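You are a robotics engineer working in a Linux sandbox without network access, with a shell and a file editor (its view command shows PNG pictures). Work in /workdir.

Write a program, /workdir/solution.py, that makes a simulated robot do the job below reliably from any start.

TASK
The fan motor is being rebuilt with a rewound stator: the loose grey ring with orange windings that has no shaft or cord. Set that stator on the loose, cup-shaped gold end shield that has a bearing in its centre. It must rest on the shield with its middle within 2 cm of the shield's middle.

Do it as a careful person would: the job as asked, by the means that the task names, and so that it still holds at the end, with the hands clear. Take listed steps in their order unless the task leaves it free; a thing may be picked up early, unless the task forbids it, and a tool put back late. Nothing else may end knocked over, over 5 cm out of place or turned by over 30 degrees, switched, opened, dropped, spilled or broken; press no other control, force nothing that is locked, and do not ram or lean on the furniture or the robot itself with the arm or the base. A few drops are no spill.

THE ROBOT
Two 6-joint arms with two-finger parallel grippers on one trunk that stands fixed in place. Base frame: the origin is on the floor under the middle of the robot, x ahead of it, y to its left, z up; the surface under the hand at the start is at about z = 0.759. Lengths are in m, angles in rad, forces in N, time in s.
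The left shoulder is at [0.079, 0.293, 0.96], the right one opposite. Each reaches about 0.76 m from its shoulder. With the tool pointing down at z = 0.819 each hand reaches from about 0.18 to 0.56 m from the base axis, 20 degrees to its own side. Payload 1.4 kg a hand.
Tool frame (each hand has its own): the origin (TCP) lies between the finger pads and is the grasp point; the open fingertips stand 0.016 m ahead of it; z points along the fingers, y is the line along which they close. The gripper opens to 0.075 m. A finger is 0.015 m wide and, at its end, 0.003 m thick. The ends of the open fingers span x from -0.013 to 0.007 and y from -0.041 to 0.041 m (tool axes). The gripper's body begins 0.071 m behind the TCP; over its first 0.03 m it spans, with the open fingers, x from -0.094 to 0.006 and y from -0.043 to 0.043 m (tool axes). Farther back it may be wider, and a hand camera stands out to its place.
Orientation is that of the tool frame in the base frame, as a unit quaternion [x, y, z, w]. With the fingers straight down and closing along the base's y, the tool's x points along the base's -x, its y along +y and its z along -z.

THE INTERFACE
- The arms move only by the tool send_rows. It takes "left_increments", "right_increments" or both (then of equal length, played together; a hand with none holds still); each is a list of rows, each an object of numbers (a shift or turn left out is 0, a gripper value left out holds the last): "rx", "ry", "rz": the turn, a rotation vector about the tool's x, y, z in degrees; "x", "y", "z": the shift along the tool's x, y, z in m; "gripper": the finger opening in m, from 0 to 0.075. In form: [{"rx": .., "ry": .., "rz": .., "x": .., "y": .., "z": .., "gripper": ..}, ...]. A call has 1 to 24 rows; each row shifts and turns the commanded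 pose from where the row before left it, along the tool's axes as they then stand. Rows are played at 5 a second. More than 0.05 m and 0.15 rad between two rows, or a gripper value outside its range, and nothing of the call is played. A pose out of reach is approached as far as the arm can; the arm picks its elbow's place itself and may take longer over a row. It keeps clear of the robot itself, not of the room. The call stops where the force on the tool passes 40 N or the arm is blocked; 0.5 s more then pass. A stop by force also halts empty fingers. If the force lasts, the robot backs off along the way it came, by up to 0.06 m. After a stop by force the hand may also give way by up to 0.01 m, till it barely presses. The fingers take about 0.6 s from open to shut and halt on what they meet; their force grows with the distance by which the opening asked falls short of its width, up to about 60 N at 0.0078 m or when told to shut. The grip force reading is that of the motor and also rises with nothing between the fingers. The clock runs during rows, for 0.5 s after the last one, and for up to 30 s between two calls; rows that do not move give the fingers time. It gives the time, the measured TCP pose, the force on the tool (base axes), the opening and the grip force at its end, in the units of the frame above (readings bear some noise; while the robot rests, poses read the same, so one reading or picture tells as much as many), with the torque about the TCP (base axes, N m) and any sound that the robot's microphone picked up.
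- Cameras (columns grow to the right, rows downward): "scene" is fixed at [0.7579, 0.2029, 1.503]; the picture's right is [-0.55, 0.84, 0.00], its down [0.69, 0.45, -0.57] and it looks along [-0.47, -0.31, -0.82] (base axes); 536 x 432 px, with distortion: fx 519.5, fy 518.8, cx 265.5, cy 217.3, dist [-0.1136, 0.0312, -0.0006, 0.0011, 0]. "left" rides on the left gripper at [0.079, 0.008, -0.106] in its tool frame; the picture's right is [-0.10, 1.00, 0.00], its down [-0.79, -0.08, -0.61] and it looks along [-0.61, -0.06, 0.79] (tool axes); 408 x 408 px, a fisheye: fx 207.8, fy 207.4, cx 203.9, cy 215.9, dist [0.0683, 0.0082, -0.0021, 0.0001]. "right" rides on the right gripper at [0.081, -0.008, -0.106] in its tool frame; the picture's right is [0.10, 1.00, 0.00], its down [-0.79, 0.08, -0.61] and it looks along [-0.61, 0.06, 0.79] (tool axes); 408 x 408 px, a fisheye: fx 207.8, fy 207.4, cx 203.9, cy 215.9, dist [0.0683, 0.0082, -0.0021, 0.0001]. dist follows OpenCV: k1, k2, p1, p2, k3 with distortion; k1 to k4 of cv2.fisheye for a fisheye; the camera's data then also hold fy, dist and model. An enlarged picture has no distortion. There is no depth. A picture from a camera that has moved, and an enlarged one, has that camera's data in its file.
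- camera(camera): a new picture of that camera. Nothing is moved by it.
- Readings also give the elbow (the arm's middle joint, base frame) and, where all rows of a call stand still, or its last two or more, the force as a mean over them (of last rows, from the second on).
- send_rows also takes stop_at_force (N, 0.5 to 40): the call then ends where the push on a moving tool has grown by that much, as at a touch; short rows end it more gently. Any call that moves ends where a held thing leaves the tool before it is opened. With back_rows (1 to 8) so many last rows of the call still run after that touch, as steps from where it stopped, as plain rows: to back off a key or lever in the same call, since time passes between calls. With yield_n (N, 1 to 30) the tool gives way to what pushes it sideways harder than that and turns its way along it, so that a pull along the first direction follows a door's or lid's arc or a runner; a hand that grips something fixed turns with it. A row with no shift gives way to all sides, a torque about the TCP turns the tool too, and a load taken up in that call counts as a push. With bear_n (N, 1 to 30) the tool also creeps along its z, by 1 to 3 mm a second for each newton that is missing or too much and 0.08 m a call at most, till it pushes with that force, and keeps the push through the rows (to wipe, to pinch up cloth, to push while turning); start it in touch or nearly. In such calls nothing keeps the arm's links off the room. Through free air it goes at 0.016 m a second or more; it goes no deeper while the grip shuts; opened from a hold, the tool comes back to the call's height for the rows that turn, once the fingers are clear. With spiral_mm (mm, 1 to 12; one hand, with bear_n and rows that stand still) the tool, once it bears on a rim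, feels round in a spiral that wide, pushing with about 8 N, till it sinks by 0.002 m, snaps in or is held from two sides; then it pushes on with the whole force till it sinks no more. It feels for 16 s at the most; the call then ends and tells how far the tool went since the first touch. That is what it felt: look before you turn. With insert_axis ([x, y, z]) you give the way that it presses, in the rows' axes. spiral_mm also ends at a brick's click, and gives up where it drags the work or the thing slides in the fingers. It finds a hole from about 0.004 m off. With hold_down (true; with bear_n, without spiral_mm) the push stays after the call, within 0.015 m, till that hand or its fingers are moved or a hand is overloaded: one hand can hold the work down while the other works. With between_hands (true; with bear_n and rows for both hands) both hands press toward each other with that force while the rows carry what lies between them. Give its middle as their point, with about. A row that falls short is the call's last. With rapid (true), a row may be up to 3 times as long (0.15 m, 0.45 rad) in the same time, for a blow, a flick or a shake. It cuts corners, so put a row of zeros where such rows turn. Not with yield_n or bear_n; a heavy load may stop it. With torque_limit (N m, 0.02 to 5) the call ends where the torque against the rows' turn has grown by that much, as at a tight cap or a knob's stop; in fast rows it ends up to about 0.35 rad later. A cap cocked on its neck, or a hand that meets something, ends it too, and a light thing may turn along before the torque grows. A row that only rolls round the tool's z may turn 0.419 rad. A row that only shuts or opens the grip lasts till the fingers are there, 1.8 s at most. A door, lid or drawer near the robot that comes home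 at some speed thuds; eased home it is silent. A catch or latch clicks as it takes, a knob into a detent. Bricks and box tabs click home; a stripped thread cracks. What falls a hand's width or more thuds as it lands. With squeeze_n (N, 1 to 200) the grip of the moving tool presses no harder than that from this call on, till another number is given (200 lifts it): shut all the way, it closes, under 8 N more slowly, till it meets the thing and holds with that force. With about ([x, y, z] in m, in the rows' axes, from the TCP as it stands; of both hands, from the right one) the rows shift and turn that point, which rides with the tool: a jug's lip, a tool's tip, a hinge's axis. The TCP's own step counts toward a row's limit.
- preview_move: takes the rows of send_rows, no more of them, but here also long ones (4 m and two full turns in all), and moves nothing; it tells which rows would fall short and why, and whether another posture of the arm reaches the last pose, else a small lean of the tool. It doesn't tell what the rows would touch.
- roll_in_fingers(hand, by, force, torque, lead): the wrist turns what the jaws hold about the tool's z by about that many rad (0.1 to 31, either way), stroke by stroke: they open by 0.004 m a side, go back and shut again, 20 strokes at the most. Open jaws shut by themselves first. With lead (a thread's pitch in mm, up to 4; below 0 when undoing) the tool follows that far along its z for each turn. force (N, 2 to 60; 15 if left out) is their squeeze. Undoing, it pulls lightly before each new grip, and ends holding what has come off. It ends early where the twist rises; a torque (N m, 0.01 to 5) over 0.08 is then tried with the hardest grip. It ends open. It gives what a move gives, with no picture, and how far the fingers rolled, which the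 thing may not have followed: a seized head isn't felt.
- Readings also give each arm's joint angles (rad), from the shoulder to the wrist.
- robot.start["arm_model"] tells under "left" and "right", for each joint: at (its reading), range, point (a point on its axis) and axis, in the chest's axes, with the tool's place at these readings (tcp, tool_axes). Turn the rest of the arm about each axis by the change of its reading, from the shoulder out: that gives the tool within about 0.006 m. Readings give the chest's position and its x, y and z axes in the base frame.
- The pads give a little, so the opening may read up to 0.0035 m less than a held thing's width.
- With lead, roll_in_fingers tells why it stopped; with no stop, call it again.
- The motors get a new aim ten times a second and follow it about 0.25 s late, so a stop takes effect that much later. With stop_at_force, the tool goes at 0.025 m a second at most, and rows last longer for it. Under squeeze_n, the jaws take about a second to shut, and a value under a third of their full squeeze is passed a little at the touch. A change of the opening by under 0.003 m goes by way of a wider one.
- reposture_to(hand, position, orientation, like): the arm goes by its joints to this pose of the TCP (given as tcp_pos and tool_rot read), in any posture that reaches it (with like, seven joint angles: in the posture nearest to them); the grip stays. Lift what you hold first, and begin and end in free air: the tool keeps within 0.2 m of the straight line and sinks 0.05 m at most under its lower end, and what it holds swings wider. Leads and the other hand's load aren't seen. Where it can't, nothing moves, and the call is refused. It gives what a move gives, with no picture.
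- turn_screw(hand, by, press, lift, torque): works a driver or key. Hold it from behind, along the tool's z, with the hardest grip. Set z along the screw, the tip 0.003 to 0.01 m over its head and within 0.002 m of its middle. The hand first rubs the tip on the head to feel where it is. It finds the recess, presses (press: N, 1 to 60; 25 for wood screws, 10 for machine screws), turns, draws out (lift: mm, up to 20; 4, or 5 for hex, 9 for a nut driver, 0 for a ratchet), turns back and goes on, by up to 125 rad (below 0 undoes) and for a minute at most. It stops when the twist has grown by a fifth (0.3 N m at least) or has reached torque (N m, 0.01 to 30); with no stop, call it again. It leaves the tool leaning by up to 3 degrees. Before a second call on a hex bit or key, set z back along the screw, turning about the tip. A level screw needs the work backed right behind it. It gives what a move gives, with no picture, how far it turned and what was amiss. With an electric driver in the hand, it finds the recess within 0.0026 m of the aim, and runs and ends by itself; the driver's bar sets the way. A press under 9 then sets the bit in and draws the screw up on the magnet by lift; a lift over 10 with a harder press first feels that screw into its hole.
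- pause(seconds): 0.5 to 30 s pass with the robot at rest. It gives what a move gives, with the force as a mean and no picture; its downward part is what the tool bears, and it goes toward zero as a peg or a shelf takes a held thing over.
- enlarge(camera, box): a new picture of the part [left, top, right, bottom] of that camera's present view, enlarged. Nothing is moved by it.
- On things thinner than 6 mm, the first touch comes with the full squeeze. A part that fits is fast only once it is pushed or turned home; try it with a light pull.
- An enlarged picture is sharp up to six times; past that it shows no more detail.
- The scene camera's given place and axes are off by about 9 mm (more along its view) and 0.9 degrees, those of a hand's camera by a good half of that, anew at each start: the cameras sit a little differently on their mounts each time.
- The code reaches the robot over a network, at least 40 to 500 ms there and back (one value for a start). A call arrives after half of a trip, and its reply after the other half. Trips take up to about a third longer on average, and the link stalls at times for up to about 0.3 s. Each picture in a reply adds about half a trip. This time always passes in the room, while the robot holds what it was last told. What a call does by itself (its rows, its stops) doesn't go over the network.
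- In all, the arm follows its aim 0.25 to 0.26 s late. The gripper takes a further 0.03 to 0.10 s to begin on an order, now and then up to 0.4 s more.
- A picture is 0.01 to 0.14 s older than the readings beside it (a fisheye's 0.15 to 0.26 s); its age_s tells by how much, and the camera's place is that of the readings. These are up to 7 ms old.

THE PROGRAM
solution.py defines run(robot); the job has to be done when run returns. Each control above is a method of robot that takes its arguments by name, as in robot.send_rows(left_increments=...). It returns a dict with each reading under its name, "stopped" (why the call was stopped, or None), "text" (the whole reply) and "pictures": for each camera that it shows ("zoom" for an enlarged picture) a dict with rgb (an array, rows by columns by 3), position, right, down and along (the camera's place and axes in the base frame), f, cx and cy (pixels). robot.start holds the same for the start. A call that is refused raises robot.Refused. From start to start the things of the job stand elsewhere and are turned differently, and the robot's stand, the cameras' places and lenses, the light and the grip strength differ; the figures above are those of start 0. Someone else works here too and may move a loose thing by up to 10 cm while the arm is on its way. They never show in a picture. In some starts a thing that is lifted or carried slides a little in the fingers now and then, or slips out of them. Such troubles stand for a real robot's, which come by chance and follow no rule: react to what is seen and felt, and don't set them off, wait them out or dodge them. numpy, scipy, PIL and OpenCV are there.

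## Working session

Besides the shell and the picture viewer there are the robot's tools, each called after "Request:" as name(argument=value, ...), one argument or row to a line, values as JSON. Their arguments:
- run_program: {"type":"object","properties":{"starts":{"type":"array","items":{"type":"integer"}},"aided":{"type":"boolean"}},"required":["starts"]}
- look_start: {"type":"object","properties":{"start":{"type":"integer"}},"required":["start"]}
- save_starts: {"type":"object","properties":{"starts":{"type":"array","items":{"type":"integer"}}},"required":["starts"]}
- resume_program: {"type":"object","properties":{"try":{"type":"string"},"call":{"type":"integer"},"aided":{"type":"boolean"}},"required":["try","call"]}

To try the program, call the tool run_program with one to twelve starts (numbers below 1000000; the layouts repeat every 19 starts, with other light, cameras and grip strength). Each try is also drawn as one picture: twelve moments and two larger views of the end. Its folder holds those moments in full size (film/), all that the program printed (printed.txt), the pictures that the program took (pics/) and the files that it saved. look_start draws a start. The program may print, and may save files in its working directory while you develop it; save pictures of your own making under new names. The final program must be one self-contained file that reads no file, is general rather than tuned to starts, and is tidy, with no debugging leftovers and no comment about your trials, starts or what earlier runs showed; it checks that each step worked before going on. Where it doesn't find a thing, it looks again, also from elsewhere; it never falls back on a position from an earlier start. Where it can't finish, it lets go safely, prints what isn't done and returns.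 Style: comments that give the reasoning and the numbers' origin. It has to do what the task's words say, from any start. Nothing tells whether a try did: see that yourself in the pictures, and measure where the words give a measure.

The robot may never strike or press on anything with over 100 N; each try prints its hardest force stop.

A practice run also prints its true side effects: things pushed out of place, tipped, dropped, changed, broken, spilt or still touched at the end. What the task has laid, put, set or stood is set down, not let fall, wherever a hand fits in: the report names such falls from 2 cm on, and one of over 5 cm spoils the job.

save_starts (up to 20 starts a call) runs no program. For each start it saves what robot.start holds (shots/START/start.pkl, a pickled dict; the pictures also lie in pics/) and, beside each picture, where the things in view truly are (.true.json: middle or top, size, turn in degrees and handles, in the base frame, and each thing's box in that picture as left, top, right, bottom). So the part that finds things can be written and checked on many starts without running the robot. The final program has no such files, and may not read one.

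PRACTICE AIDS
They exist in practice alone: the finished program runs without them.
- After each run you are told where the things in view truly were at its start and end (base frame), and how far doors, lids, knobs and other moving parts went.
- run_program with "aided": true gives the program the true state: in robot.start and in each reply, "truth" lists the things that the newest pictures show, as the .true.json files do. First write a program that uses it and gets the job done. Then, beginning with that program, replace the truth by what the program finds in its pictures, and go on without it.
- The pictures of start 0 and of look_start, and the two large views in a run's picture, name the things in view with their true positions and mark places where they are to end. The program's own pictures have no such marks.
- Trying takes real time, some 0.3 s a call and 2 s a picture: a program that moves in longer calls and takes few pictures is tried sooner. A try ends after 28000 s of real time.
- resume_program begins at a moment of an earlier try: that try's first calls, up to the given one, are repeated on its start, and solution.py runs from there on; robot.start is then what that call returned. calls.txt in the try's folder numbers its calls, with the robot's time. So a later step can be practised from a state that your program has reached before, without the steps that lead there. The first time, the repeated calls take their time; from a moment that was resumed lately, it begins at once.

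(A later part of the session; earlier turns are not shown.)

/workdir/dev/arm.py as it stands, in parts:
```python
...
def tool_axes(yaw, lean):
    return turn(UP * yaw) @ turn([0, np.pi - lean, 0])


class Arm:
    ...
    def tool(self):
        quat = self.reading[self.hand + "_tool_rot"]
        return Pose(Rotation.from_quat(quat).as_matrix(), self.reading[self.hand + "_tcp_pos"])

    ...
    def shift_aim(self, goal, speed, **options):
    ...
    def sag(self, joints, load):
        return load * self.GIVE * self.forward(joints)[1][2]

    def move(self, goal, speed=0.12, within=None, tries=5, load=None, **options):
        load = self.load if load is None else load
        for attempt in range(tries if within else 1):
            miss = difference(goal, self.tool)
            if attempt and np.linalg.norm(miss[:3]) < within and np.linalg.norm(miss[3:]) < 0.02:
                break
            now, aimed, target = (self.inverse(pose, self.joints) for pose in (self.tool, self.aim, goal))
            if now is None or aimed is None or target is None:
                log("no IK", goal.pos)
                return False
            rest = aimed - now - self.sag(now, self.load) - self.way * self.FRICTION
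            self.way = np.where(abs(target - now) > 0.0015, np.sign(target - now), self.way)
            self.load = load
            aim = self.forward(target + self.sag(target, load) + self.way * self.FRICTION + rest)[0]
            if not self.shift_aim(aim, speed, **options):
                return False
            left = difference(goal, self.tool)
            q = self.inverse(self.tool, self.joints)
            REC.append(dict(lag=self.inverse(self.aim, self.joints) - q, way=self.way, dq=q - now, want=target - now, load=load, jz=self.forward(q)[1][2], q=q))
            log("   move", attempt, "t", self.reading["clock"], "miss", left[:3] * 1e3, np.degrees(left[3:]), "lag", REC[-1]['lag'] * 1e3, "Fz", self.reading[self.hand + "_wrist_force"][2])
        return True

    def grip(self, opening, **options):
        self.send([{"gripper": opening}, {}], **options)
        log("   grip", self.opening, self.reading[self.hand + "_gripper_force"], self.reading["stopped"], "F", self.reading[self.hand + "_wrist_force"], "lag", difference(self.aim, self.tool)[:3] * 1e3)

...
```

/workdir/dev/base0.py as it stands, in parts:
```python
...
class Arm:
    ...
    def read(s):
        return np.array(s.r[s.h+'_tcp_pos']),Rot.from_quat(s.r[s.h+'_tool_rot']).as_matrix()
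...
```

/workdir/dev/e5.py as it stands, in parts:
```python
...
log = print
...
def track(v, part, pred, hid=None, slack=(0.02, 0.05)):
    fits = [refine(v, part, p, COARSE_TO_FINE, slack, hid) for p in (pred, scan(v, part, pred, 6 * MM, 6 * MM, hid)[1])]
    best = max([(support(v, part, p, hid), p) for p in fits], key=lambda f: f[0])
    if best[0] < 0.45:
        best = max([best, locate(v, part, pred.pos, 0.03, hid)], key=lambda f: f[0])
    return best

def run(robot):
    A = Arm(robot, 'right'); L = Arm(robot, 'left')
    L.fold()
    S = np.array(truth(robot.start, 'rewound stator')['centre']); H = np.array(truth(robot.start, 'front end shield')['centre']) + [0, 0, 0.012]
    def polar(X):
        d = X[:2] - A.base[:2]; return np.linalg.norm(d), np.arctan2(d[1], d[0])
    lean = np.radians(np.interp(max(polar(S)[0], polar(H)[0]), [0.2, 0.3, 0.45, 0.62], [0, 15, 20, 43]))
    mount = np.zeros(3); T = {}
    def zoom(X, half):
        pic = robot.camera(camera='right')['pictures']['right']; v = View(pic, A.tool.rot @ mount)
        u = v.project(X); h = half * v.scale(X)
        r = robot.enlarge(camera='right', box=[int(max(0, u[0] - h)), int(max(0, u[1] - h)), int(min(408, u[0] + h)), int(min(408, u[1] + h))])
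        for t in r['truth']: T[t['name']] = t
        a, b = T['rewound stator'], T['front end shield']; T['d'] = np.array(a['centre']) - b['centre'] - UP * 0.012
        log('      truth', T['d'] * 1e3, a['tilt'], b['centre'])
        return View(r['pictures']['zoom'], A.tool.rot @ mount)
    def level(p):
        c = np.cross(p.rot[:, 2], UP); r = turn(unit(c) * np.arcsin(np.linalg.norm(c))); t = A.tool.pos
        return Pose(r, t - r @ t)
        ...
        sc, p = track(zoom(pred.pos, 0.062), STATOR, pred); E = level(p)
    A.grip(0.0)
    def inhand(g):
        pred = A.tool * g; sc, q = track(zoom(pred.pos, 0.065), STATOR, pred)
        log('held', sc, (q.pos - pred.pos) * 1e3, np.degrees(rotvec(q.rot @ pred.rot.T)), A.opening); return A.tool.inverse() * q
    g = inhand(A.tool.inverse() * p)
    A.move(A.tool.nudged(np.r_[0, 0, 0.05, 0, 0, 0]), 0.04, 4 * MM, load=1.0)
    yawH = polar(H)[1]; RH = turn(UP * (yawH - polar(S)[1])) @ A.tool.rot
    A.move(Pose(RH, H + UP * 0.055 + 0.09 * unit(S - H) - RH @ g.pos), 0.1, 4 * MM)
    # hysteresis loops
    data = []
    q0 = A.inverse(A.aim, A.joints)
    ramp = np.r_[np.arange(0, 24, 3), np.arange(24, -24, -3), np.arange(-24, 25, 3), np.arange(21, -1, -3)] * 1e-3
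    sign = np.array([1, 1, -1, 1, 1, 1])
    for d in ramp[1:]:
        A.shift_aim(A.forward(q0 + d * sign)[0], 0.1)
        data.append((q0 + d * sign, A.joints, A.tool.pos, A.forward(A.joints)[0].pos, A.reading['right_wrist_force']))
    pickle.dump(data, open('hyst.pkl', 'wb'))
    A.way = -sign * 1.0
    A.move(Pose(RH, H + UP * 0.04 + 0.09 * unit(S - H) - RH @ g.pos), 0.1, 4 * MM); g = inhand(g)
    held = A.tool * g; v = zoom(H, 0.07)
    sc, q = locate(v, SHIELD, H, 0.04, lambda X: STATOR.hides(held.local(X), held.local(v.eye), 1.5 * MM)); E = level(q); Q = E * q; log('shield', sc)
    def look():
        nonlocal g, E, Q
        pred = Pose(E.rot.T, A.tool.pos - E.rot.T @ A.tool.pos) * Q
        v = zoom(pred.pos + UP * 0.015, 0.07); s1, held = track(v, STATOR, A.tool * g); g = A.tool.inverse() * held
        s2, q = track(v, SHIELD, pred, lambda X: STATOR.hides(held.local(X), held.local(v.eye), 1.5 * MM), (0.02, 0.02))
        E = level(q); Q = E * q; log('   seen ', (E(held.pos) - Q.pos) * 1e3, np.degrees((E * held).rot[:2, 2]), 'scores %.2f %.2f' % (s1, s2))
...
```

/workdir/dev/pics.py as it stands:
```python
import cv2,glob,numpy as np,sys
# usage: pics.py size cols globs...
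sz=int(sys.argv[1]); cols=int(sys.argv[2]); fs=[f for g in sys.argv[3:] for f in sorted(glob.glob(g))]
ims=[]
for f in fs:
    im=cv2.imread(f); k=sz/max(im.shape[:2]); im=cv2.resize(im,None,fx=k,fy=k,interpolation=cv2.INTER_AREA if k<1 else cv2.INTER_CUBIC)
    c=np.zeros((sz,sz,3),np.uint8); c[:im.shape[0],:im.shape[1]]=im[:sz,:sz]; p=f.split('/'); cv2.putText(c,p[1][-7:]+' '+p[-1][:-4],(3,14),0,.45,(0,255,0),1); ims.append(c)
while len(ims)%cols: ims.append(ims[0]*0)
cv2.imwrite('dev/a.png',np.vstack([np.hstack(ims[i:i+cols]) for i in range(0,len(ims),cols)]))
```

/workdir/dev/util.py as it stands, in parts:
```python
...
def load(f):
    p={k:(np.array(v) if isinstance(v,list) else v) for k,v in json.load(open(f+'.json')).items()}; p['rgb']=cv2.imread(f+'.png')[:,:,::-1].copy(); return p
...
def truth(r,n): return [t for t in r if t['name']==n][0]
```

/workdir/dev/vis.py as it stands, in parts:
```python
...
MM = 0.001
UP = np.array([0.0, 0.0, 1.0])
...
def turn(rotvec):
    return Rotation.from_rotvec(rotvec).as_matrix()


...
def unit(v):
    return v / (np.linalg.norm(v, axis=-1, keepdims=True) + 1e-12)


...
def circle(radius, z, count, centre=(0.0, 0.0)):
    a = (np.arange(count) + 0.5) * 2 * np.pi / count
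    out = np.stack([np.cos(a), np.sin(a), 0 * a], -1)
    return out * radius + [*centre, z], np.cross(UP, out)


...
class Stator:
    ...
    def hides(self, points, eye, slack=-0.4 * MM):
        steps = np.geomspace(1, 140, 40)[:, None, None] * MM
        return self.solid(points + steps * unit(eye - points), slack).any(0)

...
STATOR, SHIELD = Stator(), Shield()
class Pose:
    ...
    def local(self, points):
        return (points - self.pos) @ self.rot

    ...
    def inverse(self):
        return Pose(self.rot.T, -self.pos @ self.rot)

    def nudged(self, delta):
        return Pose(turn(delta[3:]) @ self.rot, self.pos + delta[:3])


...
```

Request:
run_program(
  starts=[1,12],
  aided=true,
)

```text
start 1: the program ran to its end; ended at 131 s after 119 calls; force stops 0; side effects: none; picture: runs/010_start1/film.png
truly, at the start (base frame, m): rewound stator middle [0.268, -0.387, 0.782], turned 124.0 degrees; front end shield middle [0.309, -0.171, 0.771], turned -149.0 degrees; long self-tapping screw middle [0.529, -0.241, 0.763], turned -154.0 degrees; plain yoke clamp middle [0.568, -0.271, 0.763], turned 22.0 degrees; motor screw middle [0.569, -0.253, 0.763], turned 93.0 degrees; lead ends middle [0.664, -0.418, 0.761], turned -90.0 degrees; worn bearing middle [0.627, -0.058, 0.763], turned -90.0 degrees; left front guard clip middle [0.648, 0.042, 0.838], turned to 90.0 degrees (shut 0.0, open 90.0); cross-head screwdriver middle [0.705, -0.422, 0.771], turned 43.0 degrees; green motor lead middle [0.716, -0.354, 0.768]
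truly, at the end (base frame, m): rewound stator middle [0.309, -0.171, 0.79], turned 171.0 degrees; front end shield middle [0.309, -0.171, 0.771], turned -149.0 degrees; long self-tapping screw middle [0.529, -0.241, 0.763], turned -154.0 degrees; motor screw middle [0.569, -0.253, 0.763], turned 93.0 degrees; plain yoke clamp middle [0.568, -0.271, 0.763], turned 22.0 degrees; worn bearing middle [0.627, -0.058, 0.763], turned -90.0 degrees; left front guard clip middle [0.648, 0.042, 0.838], turned to 90.0 degrees (shut 0.0, open 90.0); motor cover middle [0.714, -0.014, 0.865], turned -3.0 degrees
truly, parts that move: left front guard clip turns from 0 (shut) to 90 (open) degrees: 90 at the start, 90 to 90 on the way, 90 at the end; right front guard clip turns from 0 (shut) to 90 (open) degrees: 90 at the start, 90 to 90 on the way, 90 at the end
0.7
      truth [-1.  1. 23.] 1 [0.309, -0.171, 0.771]
   seen  [-0.6  0.9 22.5] [-0.8  0.6] scores 0.55 0.66
   move 0 t 93.9 miss [ 0.7 -0.7 -4.5] [-0.4 -0.  -0.1] lag [ -5.   19.5   5.4 -31.7   3.6  -7.6] Fz 4.9
      truth [-1.  1. 23.] 0 [0.309, -0.171, 0.771]
   seen  [-0.4  1.  22.4] [-0.7  0.3] scores 0.55 0.67
   move 0 t 97.1 miss [-0.8  0.4  5. ] [ 0.1 -0.   0.1] lag [ -2.9 -10.7 -13.5  -1.1  11.5  -6.7] Fz -3.4
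      truth [ 1. -1. 23.] 1 [0.309, -0.171, 0.771]
   seen  [ 0.9 -0.5 22.2] [-0.8  0.8] scores 0.55 0.67
   move 0 t 99.5 miss [0.3 0.6 2.2] [ 0.5 -0.4 -0.1] lag [  1.5 -22.3  -9.7  -3.6   6.8   2.9] Fz -6.1
      truth [ 0. -2. 25.] 1 [0.309, -0.171, 0.771]
   seen  [ 0.2 -1.6 24.3] [-0.5  1.2] scores 0.55 0.66
   move 0 t 102.0 miss [-0.2  0.3  1.6] [ 0.3 -0.1 -0.1] lag [  0.  -29.2  -9.2  -2.2  -5.7   4.8] Fz -3.1
      truth [ 0.  0. 26.] 1 [0.309, -0.171, 0.771]
   seen  [ 0.3 -0.  25.8] [-0.9  1. ] scores 0.55 0.66
   move 0 t 105.9 miss [ 0.5  0.1 -0.7] [-0.3  0.3  0.3] lag [-5.2 -5.1 -4.2 -7.1 -4.9  0.4] Fz -2.5
      truth [ 0.  0. 23.] 1 [0.309, -0.171, 0.771]
   seen  [ 0.   0.8 21.8] [-1.2  0.4] scores 0.55 0.64
   move 0 t 108.9 miss [ 0.   0.  -0.4] [-0.2  0.2  0. ] lag [-4.  -1.  -7.4 -3.  -2.6 -7.7] Fz -2.1
      truth [ 0.  0. 18.] 1 [0.309, -0.171, 0.771]
   seen  [ 0.5  0.8 17.1] [-1.3  0.4] scores 0.54 0.63
   move 0 t 112.0 miss [0.5 1.1 1.5] [ 0.2 -0.5  0.1] lag [-0.7 -8.5 -5.1 -5.5  7.4 -5.7] Fz -2.5
      truth [ 0. -1. 11.] 1 [0.308, -0.171, 0.771]
   seen  [ 0.1  0.2 10.9] [-0.8  0.7] scores 0.52 0.65
   move 0 t 115.2 miss [-1.2 -0.4 -2.3] [0. 0. 0.] lag [  0.2  -6.9   4.3 -16.    7.7  -4.9] Fz -2.0
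      truth [1. 0. 9.] 1 [0.308, -0.171, 0.771]
   seen  [1.1 0.7 8.3] [-0.7  0.7] scores 0.48 0.66
   move 0 t 118.2 miss [ 0.  -0.1 -2.9] [0. 0. 0.] lag [ -0.1   0.3   9.4 -28.    7.7  -5. ] Fz 2.2
      truth [1. 0. 7.] 1 [0.308, -0.171, 0.771]
   seen  [1.2 0.8 6.8] [-0.9  0.6] scores 0.52 0.68
   move 0 t 121.3 miss [-0.3 -0.1 -4.7] [-0.   0.1  0. ] lag [ -0.2  13.   16.8 -46.    7.2  -5.1] Fz 6.6
      truth [0. 0. 7.] 1 [0.309, -0.171, 0.771]
   seen  [1.2 0.8 6.5] [-0.9  0.3] scores 0.51 0.67
   grip 0.0749 0.0 None F [-0.6, -0.1, 1.0] lag [ 0.3 -0.4 -2.4]
      truth [0. 0. 7.] 0 [0.309, -0.171, 0.771]
   seen  [1.1 0.7 6.6] [-0.8 -0.4] scores 0.52 0.68
   move 0 t 129.3 miss [-0.6  0.7  3. ] [ 0.2  0.1 -0.1] lag [  1.1  -4.9 -11.8   9.6  -0.3   1.1] Fz -1.6
      truth [0. 0. 7.] 0 [0.309, -0.171, 0.771]

start 12: the program ran to its end; ended at 112 s after 107 calls; force stops 0; side effects: none; picture: runs/010_start12/film.png
truly, at the start (base frame, m): rewound stator middle [0.62, -0.037, 0.782], turned 9.0 degrees; front end shield middle [0.39, 0.035, 0.771], turned 50.0 degrees; left front guard clip middle [0.534, 0.453, 0.838], turned to 90.0 degrees (shut 0.0, open 90.0); worn bearing middle [0.59, 0.367, 0.763], turned -45.0 degrees; motor screw middle [0.687, 0.188, 0.763], turned 138.0 degrees; plain yoke clamp middle [0.699, 0.175, 0.763], turned 67.0 degrees
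truly, at the end (base frame, m): rewound stator middle [0.391, 0.038, 0.79], turned 30.0 degrees; front end shield middle [0.391, 0.037, 0.771], turned 50.0 degrees; motor screw middle [0.687, 0.188, 0.763], turned 138.0 degrees; plain yoke clamp middle [0.699, 0.175, 0.763], turned 67.0 degrees; worn bearing middle [0.59, 0.367, 0.763], turned -45.0 degrees; left front guard clip middle [0.534, 0.453, 0.838], turned to 90.0 degrees (shut 0.0, open 90.0)
truly, parts that move: left front guard clip turns from 0 (shut) to 90 (open) degrees: 90 at the start, 90 to 90 on the way, 90 at the end; rotor shaft turns from 0 (shut) to 360 (open) degrees: 0 at the start, 0 to 0 on the way, 0 at the end; meter switch turns from 0 (shut) to 90 (open) degrees: 0 at the start, 0 to 0 on the way, 0 at the end
7.9 -52.6  -8.4  -5.9] Fz -4.8
   move 0 t 74.5 miss [-1.2 -0.3 -2.5] [-0.2  0.  -0.2] lag [ -3.8 -10.6  -8.1 -50.8  -9.9  -7. ] Fz -0.9
      truth [ 84. -34.  35.] 1 [0.39, 0.035, 0.771]
held 0.5960954030605933 [ 0.2 -0.2  0.3] [ 0.  -0.1 -0.1] 0.0613
      truth [ 84. -35.  35.] 1 [0.39, 0.035, 0.771]
shield 0.6364725069519832
   move 0 t 80.0 miss [1.4 1.9 5.3] [ 0.6 -0.5 -0.1] lag [  3.  -33.8 -10.3 -51.7   4.4   3.2] Fz -3.9
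      truth [ 0. -7. 28.] 2 [0.39, 0.036, 0.771]
   seen  [ 1.2 -6.4 28.2] [0.6 1. ] scores 0.56 0.59
   move 0 t 82.7 miss [-0.5 -0.5 -3.8] [-0.3  0.2  0.2] lag [  2.8  -9.6 -21.6 -55.1   2.9   0.1] Fz -2.4
      truth [ 2.  1. 32.] 0 [0.39, 0.036, 0.771]
   seen  [ 2.2  1.4 32.1] [-0.2  0.2] scores 0.58 0.63
   move 0 t 85.5 miss [0.1 0.8 0.2] [-0.2  0.4  0. ] lag [  2.8  -5.6 -22.1 -37.6   0.8  -5.7] Fz -3.0
      truth [ 0. -1. 28.] 0 [0.39, 0.036, 0.771]
   seen  [ 0.5 -0.4 28.1] [-0.4  0.4] scores 0.57 0.60
   move 0 t 88.2 miss [ 0.6 -0.9  0.6] [ 0.1 -0.2 -0.1] lag [  1.1  -8.8 -29.6 -41.3  -5.9   2. ] Fz -3.1
      truth [-1.  0. 23.] 1 [0.39, 0.036, 0.771]
   seen  [-0.5  1.  22.6] [0.4 0.6] scores 0.57 0.53
   move 0 t 91.6 miss [ 0.   0.1 -4.5] [-0.1  0.1 -0. ] lag [  1.1   2.6 -14.9 -53.3   1.9   2.3] Fz -0.4
      truth [ 0.  1. 23.] 1 [0.39, 0.036, 0.771]
   seen  [ 0.1  1.1 22.4] [0.2 0.4] scores 0.58 0.54
   move 0 t 94.4 miss [-0.2  0.5  3.2] [0.1 0.  0.2] lag [ -5.1  -5.1 -17.8 -43.5 -10.3   0.9] Fz -1.0
      truth [ 0.  0. 14.] 1 [0.389, 0.036, 0.771]
   seen  [ 0.   0.3 14.1] [0.6 0.6] scores 0.58 0.55
   move 0 t 97.2 miss [-0.4 -0.2 -0.1] [-0.1 -0.1 -0.1] lag [ -3.6  -6.4 -14.5 -46.3  -6.8   1. ] Fz 0.0
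      truth [0. 0. 9.] 1 [0.389, 0.036, 0.771]
   seen  [0.3 0.6 9.1] [0.5 0.7] scores 0.59 0.61
   move 0 t 99.9 miss [-0.9 -0.8 -2.3] [-0.2  0.1  0.1] lag [ -3.3  -3.1 -11.1 -48.3  -7.   -0.4] Fz 1.3
      truth [0. 1. 7.] 1 [0.39, 0.036, 0.771]
   seen  [0.9 0.7 6.7] [0.2 0.2] scores 0.56 0.64
   move 0 t 102.6 miss [-0.4 -0.4 -4.6] [-0.3  0.2 -0.1] lag [ -2.3   8.4 -10.  -55.1  -4.1   0.5] Fz 2.3
      truth [0. 1. 7.] 0 [0.391, 0.037, 0.771]
   seen  [0.7 0.7 7. ] [-0.1 -0.2] scores 0.57 0.63
   grip 0.0751 0.1 None F [0.5, 1.4, 0.9] lag [-0.1 -0.2 -2. ]
      truth [0. 1. 7.] 0 [0.391, 0.037, 0.771]
   seen  [0.7 0.6 7.1] [-0.  -0.4] scores 0.56 0.63
   move 0 t 111.2 miss [-1.   1.6  4.2] [ 0.5 -0.5 -0.1] lag [  5.6 -13.   -5.7   3.7   6.5   3.9] Fz -4.9
      truth [0. 1. 7.] 0 [0.391, 0.037, 0.771]
```

```bash
cd /workdir; grep -v "move" runs/010_start1/printed.txt | sed -n 8,200p | paste - - | cut -c1-150 | head -40; cat > dev/t7.py <<'E'
from util import *
im=np.full((2*300,6*280,3),255,np.uint8)
for i,r in enumerate(('010_start1','010_start12')):
    D=pickle.load(open('runs/%s/hyst.pkl'%r,'rb')); a=np.array([d[0] for d in D]); q=np.array([d[1] for d in D])
    print('fk-read',np.array([d[3]-d[2] for d in D]).mean(0)*1e3,np.array([d[3]-d[2] for d in D]).std(0)*1e3)
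    a=(a-a.mean(0))*1e3; q=(q-q.mean(0))*1e3
    for j in range(6):
        P=np.c_[140+280*j+a[:,j]*4.5,150+300*i-q[:,j]*4.5].astype(np.int32)
        cv2.line(im,(280*j+5,300*i+285),(280*j+275,300*i+15),(200,200,200)); cv2.polylines(im,[P],False,(0,0,0))
        for k,p in enumerate(P): cv2.circle(im,tuple(map(int,p)),2,(255-5*k,0,5*k),-1)
cv2.imwrite('dev/a.png',im)
E
python3 dev/t7.py
```

```text
      truth [ -41. -216.   -1.] 0 [0.309, -0.171, 0.771]	held 0.4825562211450779 [-0.1 -0.2 -0.1] [0. 0. 0.] 0.0632
      truth [-21. -92.  37.] 1 [0.309, -0.171, 0.771]	held 0.5446583982251576 [-0.5 -0.7 -2.1] [ 0.8 -1.  -3.1] 0.063
      truth [-21. -92.  37.] 1 [0.309, -0.171, 0.771]	shield 0.6934779836571191
      truth [-2. -6. 35.] 1 [0.309, -0.171, 0.771]	   seen  [-1.3 -6.  34.5] [-0.2  0.2] scores 0.54 0.64
      truth [ 1.  0. 29.] 1 [0.309, -0.171, 0.771]	   seen  [ 1.1  0.4 28.1] [-0.1  0.7] scores 0.55 0.65
      truth [-1.  1. 24.] 1 [0.309, -0.171, 0.771]	   seen  [-0.7  0.8 23.1] [-0.7  0.6] scores 0.55 0.65
      truth [-1.  1. 23.] 1 [0.309, -0.171, 0.771]	   seen  [-0.6  0.9 22.5] [-0.8  0.6] scores 0.55 0.66
      truth [-1.  1. 23.] 0 [0.309, -0.171, 0.771]	   seen  [-0.4  1.  22.4] [-0.7  0.3] scores 0.55 0.67
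      truth [ 1. -1. 23.] 1 [0.309, -0.171, 0.771]	   seen  [ 0.9 -0.5 22.2] [-0.8  0.8] scores 0.55 0.67
      truth [ 0. -2. 25.] 1 [0.309, -0.171, 0.771]	   seen  [ 0.2 -1.6 24.3] [-0.5  1.2] scores 0.55 0.66
      truth [ 0.  0. 26.] 1 [0.309, -0.171, 0.771]	   seen  [ 0.3 -0.  25.8] [-0.9  1. ] scores 0.55 0.66
      truth [ 0.  0. 23.] 1 [0.309, -0.171, 0.771]	   seen  [ 0.   0.8 21.8] [-1.2  0.4] scores 0.55 0.64
      truth [ 0.  0. 18.] 1 [0.309, -0.171, 0.771]	   seen  [ 0.5  0.8 17.1] [-1.3  0.4] scores 0.54 0.63
      truth [ 0. -1. 11.] 1 [0.308, -0.171, 0.771]	   seen  [ 0.1  0.2 10.9] [-0.8  0.7] scores 0.52 0.65
      truth [1. 0. 9.] 1 [0.308, -0.171, 0.771]	   seen  [1.1 0.7 8.3] [-0.7  0.7] scores 0.48 0.66
      truth [1. 0. 7.] 1 [0.308, -0.171, 0.771]	   seen  [1.2 0.8 6.8] [-0.9  0.6] scores 0.52 0.68
      truth [0. 0. 7.] 1 [0.309, -0.171, 0.771]	   seen  [1.2 0.8 6.5] [-0.9  0.3] scores 0.51 0.67
   grip 0.0749 0.0 None F [-0.6, -0.1, 1.0] lag [ 0.3 -0.4 -2.4]	      truth [0. 0. 7.] 0 [0.309, -0.171, 0.771]
   seen  [1.1 0.7 6.6] [-0.8 -0.4] scores 0.52 0.68	      truth [0. 0. 7.] 0 [0.309, -0.171, 0.771]
fk-read [-0.1  0.2  0.2] [0.3 0.2 0.2]
fk-read [-0.   0.1  0.2] [0.3 0.3 0.4]
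```

View /workdir/dev/a.png

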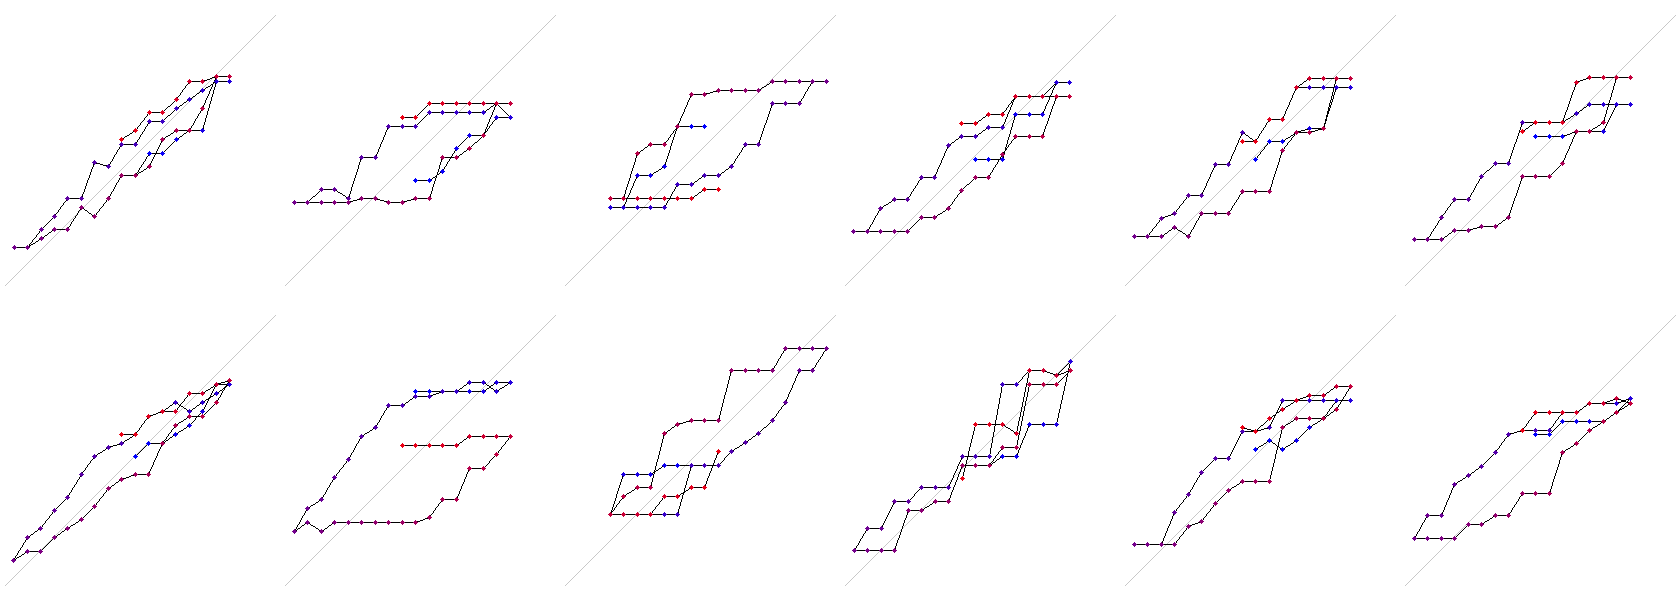

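```bash
cd /workdir; ls runs/010_start12/pics/*zoom.png | wc -l; python3 dev/pics.py 330 5 'runs/010_start12/pics/0[0-2]*zoom*.png' 'runs/010_start12/pics/0[78]*zoom*.png' 'runs/010_start12/pics/0[78]*right*.png'; cat runs/010_start12/pics/01[0-9]_right.json | cut -c1-200; ls runs/010_start12/film
```

```text
18
{"position": [0.4994, -0.0969, 0.8605], "right": [-0.4834, 0.8683, -0.1113], "down": [0.067, 0.1635, 0.9842], "along": [0.8728, 0.4684, -0.1372], "f": 207.8, "cx": 203.9, "cy": 215.9, "fy": 207.4, "di
00_0s.png
01_12s.png
02_23s.png
03_29s.png
04_41s.png
05_53s.png
06_65s.png
07_76s.png
08_86s.png
09_92s.png
10_103s.png
11_112s.png
```

View /workdir/dev/a.png

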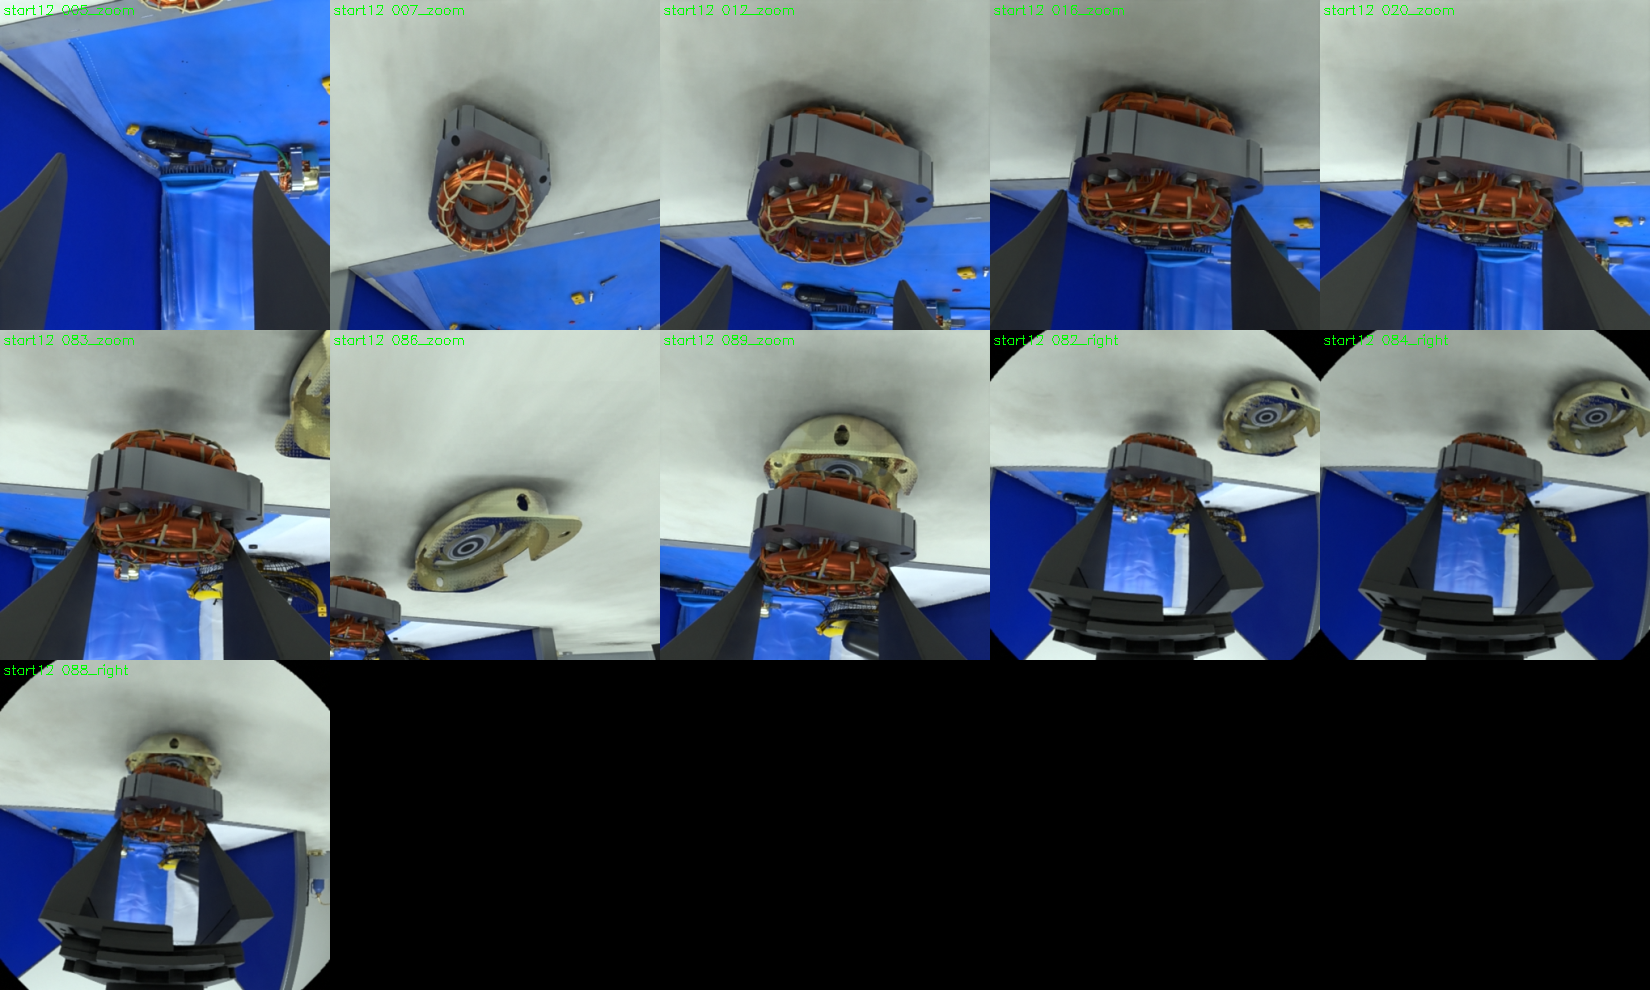

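View /workdir/runs/010_start12/film.png

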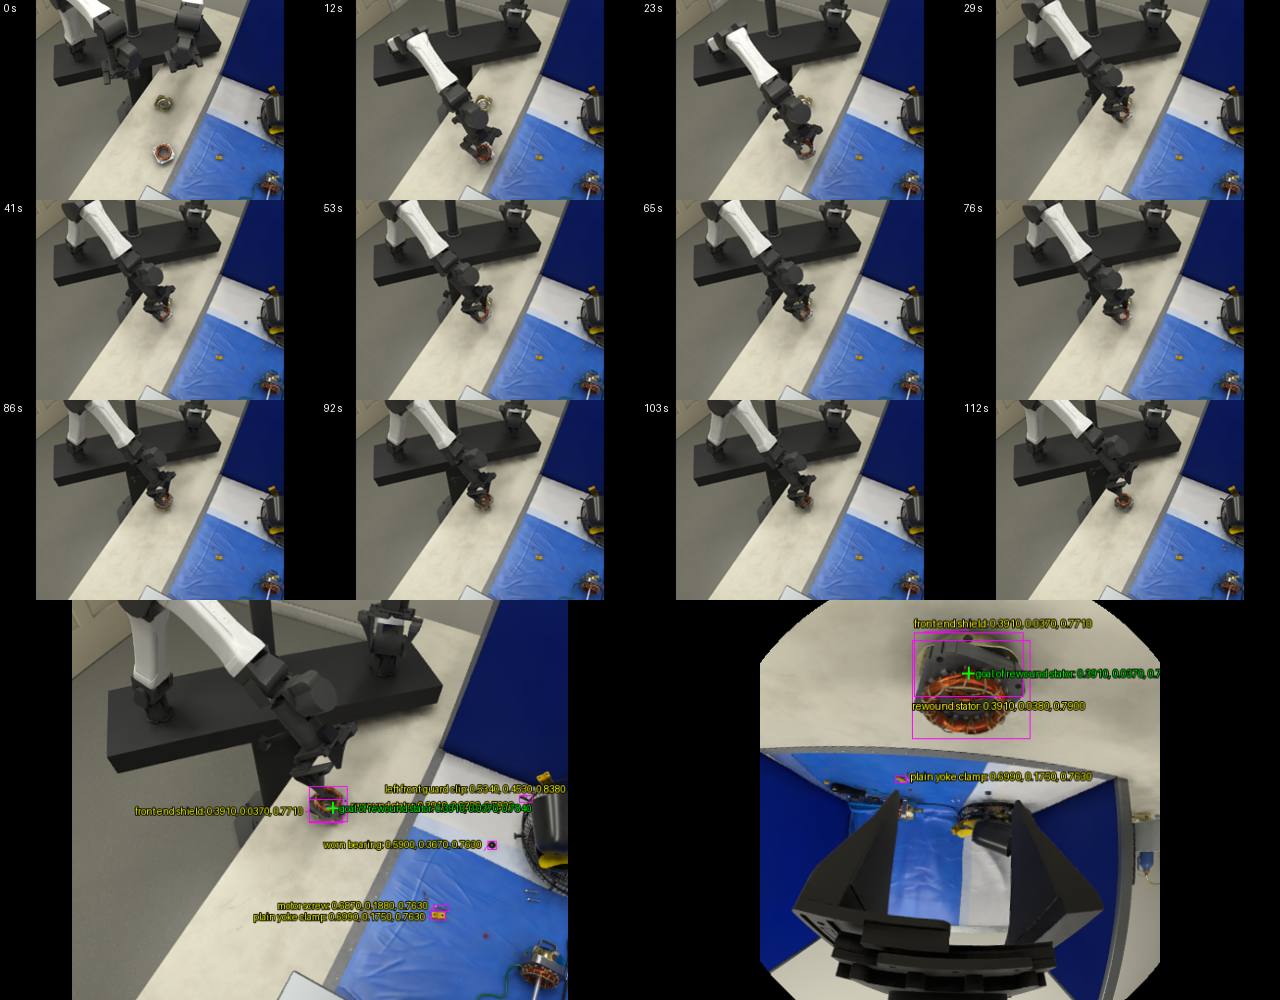

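```bash
cd /workdir; cat > dev/t8.py <<'E'
from util import *
exec(open('dev/vis.py').read()+open('dev/arm.py').read()); log=print
class R: pass
for s in range(19):
    r=R(); r.start=pickle.load(open(f'shots/{s}/start.pkl','rb'))
    T=sum([ (lambda j: j if isinstance(j,list) else j.get('things',j))(json.load(open(f))) for f in glob.glob(f'shots/{s}/pics/*.true.json')],[])
    S=np.array(truth(T,'rewound stator')['centre']); H=np.array(truth(T,'front end shield')['centre'])
    out=[]
    for h in ('right','left'):
        A=Arm(r,h)
        for X in (S,H):
            d=X[:2]-A.base[:2]; yaw=np.arctan2(d[1],d[0]); ok=[]
            for lean in range(-20,61,4):
                q=A.inverse(Pose(tool_axes(yaw,np.radians(lean)),np.r_[X[:2],0.85]))
                if q is not None and (np.minimum(q-A.limits[:,0],A.limits[:,1]-q)>0.1).all() : ok.append(lean)
            out.append('r %.2f y %4d lean %s'%(np.linalg.norm(d),np.degrees(yaw),(ok[0],ok[-1]) if ok else None))
    print(s,S[:2]*100,H[:2]*100,'|',' | '.join(out))
A=Arm(r,'right')
for rr in np.arange(0.12,0.76,0.04):
    o=[]
    for lean in range(-10,61,10):
        q=A.inverse(Pose(tool_axes(0,np.radians(lean)),np.r_[A.base[:2]+[rr,0],0.83])); o.append('   --      ' if q is None else '%5.2f %5.2f'%(q[2],q[3]))
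    print('%.2f'%rr,' | '.join(o))
E
python3 dev/t8.py
```

```text
0 [55.8 -9.8] [45.   5.9] | r 0.54 y   22 lean (16, 60) | r 0.53 y   42 lean (16, 60) | r 0.64 y  -38 lean (40, 60) | r 0.46 y  -31 lean (0, 60)
1 [ 26.8 -38.7] [ 30.9 -17.1] | r 0.23 y  -22 lean (-20, 44) | r 0.28 y   27 lean (-20, 52) | r 0.72 y  -73 lean (60, 60) | r 0.53 y  -62 lean (16, 60)
2 [ 62.5 -10.7] [35.9 12.3] | r 0.60 y   18 lean (32, 60) | r 0.52 y   54 lean (12, 60) | r 0.70 y  -35 lean (56, 60) | r 0.35 y  -30 lean (-20, 60)
3 [ 53.2 -20.2] [36.9 15.1] | r 0.48 y   11 lean (4, 60) | r 0.55 y   55 lean (20, 60) | r 0.69 y  -46 lean (52, 60) | r 0.34 y  -25 lean (-20, 60)
4 [ 27.4 -39.9] [ 24.8 -11.3] | r 0.24 y  -24 lean (-20, 44) | r 0.27 y   44 lean (-20, 52) | r 0.73 y  -72 lean None | r 0.45 y  -65 lean (0, 60)
5 [ 27.2 -35.8] [ 28.2 -10.9] | r 0.22 y  -15 lean (-20, 44) | r 0.29 y   40 lean (-20, 56) | r 0.69 y  -72 lean (52, 60) | r 0.47 y  -61 lean (0, 60)
6 [ 37.4 -42.1] [ 27.  -20.2] | r 0.34 y  -21 lean (-20, 60) | r 0.23 y   25 lean (-20, 44) | r 0.79 y  -66 lean None | r 0.54 y  -67 lean (20, 60)
7 [ 21.5 -37.7] [ 25.9 -17.6] | r 0.17 y  -26 lean (-20, 36) | r 0.23 y   31 lean (-20, 44) | r 0.69 y  -77 lean (56, 60) | r 0.52 y  -67 lean (12, 60)
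8 [ 23.2 -46.1] [33.9 -5.6] | r 0.24 y  -43 lean (-20, 44) | r 0.37 y   41 lean (-16, 60) | r 0.78 y  -77 lean None | r 0.45 y  -51 lean (0, 60)
9 [ 23.1 -45.5] [ 36.3 -17.3] | r 0.23 y  -42 lean (-20, 44) | r 0.33 y   22 lean (-20, 60) | r 0.77 y  -77 lean None | r 0.56 y  -57 lean (24, 60)
10 [ 52.5 -15. ] [45.7 -0.5] | r 0.49 y   17 lean (4, 60) | r 0.49 y   36 lean (8, 60) | r 0.65 y  -44 lean (40, 60) | r 0.50 y  -37 lean (8, 60)
11 [ 54.2 -17.5] [44.8  5.1] | r 0.50 y   14 lean (8, 60) | r 0.52 y   42 lean (12, 60) | r 0.68 y  -44 lean (48, 60) | r 0.46 y  -32 lean (0, 60)
12 [62.  -3.7] [39.   3.5] | r 0.62 y   25 lean (36, 60) | r 0.47 y   45 lean (4, 60) | r 0.65 y  -31 lean (44, 60) | r 0.42 y  -38 lean (-8, 60)
13 [45.6 -7. ] [41.4 11. ] | r 0.46 y   30 lean (0, 60) | r 0.54 y   49 lean (16, 60) | r 0.54 y  -43 lean (16, 60) | r 0.40 y  -28 lean (-8, 60)
14 [ 57.5 -17.6] [40.1  8.4] | r 0.53 y   13 lean (16, 60) | r 0.51 y   48 lean (12, 60) | r 0.70 y  -42 lean (56, 60) | r 0.40 y  -32 lean (-8, 60)
15 [56.1 -9.7] [43.9 -5.6] | r 0.54 y   22 lean (16, 60) | r 0.45 y   32 lean (0, 60) | r 0.64 y  -38 lean (40, 60) | r 0.52 y  -43 lean (12, 60)
16 [48.3 -8.3] [38.  21.8] | r 0.48 y   27 lean (4, 60) | r 0.61 y   58 lean (32, 60) | r 0.57 y  -42 lean (24, 60) | r 0.33 y  -14 lean (-20, 60)
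17 [ 61.9 -12.3] [35.9  1.6] | r 0.59 y   17 lean (28, 60) | r 0.44 y   46 lean (-4, 60) | r 0.70 y  -37 lean (56, 60) | r 0.41 y  -43 lean (-8, 60)
18 [54.7 -3.2] [44.7  6.5] | r 0.56 y   28 lean (20, 60) | r 0.53 y   43 lean (16, 60) | r 0.59 y  -34 lean (28, 60) | r 0.45 y  -31 lean (0, 60)
0.12  2.55  0.79 |  2.66  0.71 |  2.78  0.66 |  2.89  0.65 |  2.99  0.71 |  3.05  0.91 |    --       |    --      
0.16  2.39  0.80 |  2.53  0.68 |  2.66  0.56 |  2.80  0.47 |  2.93  0.41 |    --       |    --       |    --      
0.20  2.22  0.84 |  2.37  0.68 |  2.53  0.53 |  2.68  0.37 |  2.83  0.23 |  2.99  0.09 |    --       |    --      
0.24  2.04  0.89 |  2.21  0.71 |  2.37  0.52 |  2.54  0.33 |  2.71  0.13 |  2.88 -0.08 |  3.05 -0.34 |    --      
0.28  1.84  0.96 |  2.03  0.76 |  2.21  0.55 |  2.39  0.33 |  2.57  0.10 |  2.75 -0.16 |  2.92 -0.47 |    --      
0.32  1.62  1.05 |  1.83  0.82 |  2.03  0.59 |  2.23  0.36 |  2.42  0.11 |  2.60 -0.17 |  2.77 -0.50 |  2.93 -0.91
0.36  1.37  1.16 |  1.61  0.91 |  1.84  0.66 |  2.05  0.40 |  2.25  0.14 |  2.44 -0.15 |  2.62 -0.48 |  2.77 -0.87
0.40  1.04  1.31 |  1.36  1.01 |  1.62  0.74 |  1.86  0.47 |  2.07  0.19 |  2.27 -0.11 |  2.45 -0.44 |  2.60 -0.81
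0.44    --       |  1.03  1.16 |  1.36  0.84 |  1.64  0.55 |  1.88  0.25 |  2.09 -0.06 |  2.28 -0.38 |  2.43 -0.74
0.48    --       |  0.32  1.50 |  1.04  0.99 |  1.39  0.65 |  1.66  0.33 |  1.90  0.02 |  2.10 -0.31 |  2.26 -0.66
0.52    --       |    --       |  0.41  1.29 |  1.07  0.79 |  1.42  0.44 |  1.68  0.11 |  1.90 -0.23 |  2.07 -0.57
0.56    --       |    --       |    --       |  0.52  1.06 |  1.10  0.58 |  1.43  0.22 |  1.68 -0.13 |  1.87 -0.47
0.60    --       |    --       |    --       |    --       |  0.60  0.82 |  1.13  0.36 |  1.43 -0.01 |  1.64 -0.36
0.64    --       |    --       |    --       |    --       |    --       |  0.64  0.59 |  1.11  0.13 |  1.38 -0.24
0.68    --       |    --       |    --       |    --       |    --       |    --       |  0.61  0.38 |  1.05 -0.07
0.72    --       |    --       |    --       |    --       |    --       |    --       |    --       |  0.40  0.26
```

```bash
cd /workdir; python3 - <<'E'
s=open('dev/arm.py').read()
s=s.replace("def move(self, goal, speed=0.12, within=None, tries=5, load=None, **options):","def move(self, goal, speed=0.12, within=None, tries=5, load=None, touching=False, **options):")
s=s.replace("            rest = aimed - now - self.sag(now, self.load) - self.way * self.FRICTION\n","            if not touching:\n                self.rest = aimed - now - self.sag(now, self.load) - self.way * self.FRICTION\n            rest = self.rest\n")
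s=s.replace("""            log("   move", attempt,""","""            if 0: log("   move", attempt,""")
open('dev/arm.py','w').write(s)
s=open('dev/e5.py').read()
s=s.replace("lean = np.radians(np.interp(max(polar(S)[0], polar(H)[0]), [0.2, 0.3, 0.45, 0.62], [0, 15, 20, 43]))","lean = np.radians(max(20, (polar(S)[0] - 0.44) * 225, (polar(H)[0] - 0.44) * 225 + 9))")
a=s.index("    A.move(Pose(RH, H + UP * 0.055"); b=s.index("    A.move(Pose(RH, H + UP * 0.04 + 0.09")
s=s[:a]+s[b:]
s=s.replace("log('      truth', T['d'] * 1e3, a['tilt'], b['centre'])","T['s'] = 'truth %s %s %s' % (T['d'] * 1e3, a['tilt'], np.array(b['centre'][:2]) * 1e3)")
a=s.index("    def look():")
s=s[:a]+'''    foot = np.array([0, 0, -0.023]); f = np.r_[np.cos(yawH), np.sin(yawH), 0]; side = np.cross(UP, f); F = np.array([f, side, UP])
    def look(tag):
        nonlocal g, E, Q
        pred = Pose(E.rot.T, A.tool.pos - E.rot.T @ A.tool.pos) * Q
        v = zoom(pred.pos + UP * 0.015, 0.07); s1, held = track(v, STATOR, A.tool * g); g = A.tool.inverse() * held
        s2, q = track(v, SHIELD, pred, lambda X: STATOR.hides(held.local(X), held.local(v.eye), 1.5 * MM), (0.02, 0.02))
        E = level(q); Q = E * q; d = F @ (E(held(foot)) - Q.pos)
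        log(tag, 'foot', d * 1e3, 'tilt', np.degrees(F @ (E * held).rot[:, 2])[:2], 'sc %.2f %.2f' % (s1, s2), T['s'], 'F', F @ A.reading['right_wrist_force']); return d
    def go(d, tilt, speed=0.02, **kw):
        axis = UP * np.cos(tilt) + f * np.sin(tilt); c = np.cross((E * A.tool * g).rot[:, 2], axis)
        rot = turn(unit(c) * np.arcsin(np.linalg.norm(c))) @ E.rot @ A.tool.rot
        A.move(Pose(E.rot.T @ rot, Q.pos + np.array(d) * MM @ F - rot @ g(foot)), speed, **kw)
    th = np.radians(9)
    for n, (ex, ey) in enumerate([(0, 0), (0, 3), (0, -3), (3, 0), (-3, 0), (2, -2)]):
        log('trial', ex, ey)
        go([-5 + ex, ey, 16], th, 0.04, load=1.0); look(' hover')
        go([-5 + ex, ey, 9], th, within=1.5 * MM, tries=3); look(' low  ')
        go([-5 + ex, ey, -2], th); look(' dip  ')
        go([4 + ex, ey, -8], th, 0.01, touching=True); d = look(' push ')
        if d[2] < -4 * MM:
            go([0, 0, -18], 0, 0.01, touching=True); look(' seat ')
        if n < 5: A.move(A.tool.nudged(np.r_[0, 0, 0.032, 0, 0, 0]), 0.02, touching=True); look(' up   ')
    A.way *= 0; A.load = 0; A.shift_aim(A.tool.nudged(np.r_[0, 0, -0.002, 0, 0, 0]), 0.02)
    A.grip(0.075); look('open')
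    A.move(A.tool.nudged(np.r_[0, 0, 0.08, 0, 0, 0]), 0.05)
'''
open('dev/e6.py','w').write(s)
E
cat dev/vis.py dev/arm.py dev/e6.py > solution.py
```

```text
(no output)
```

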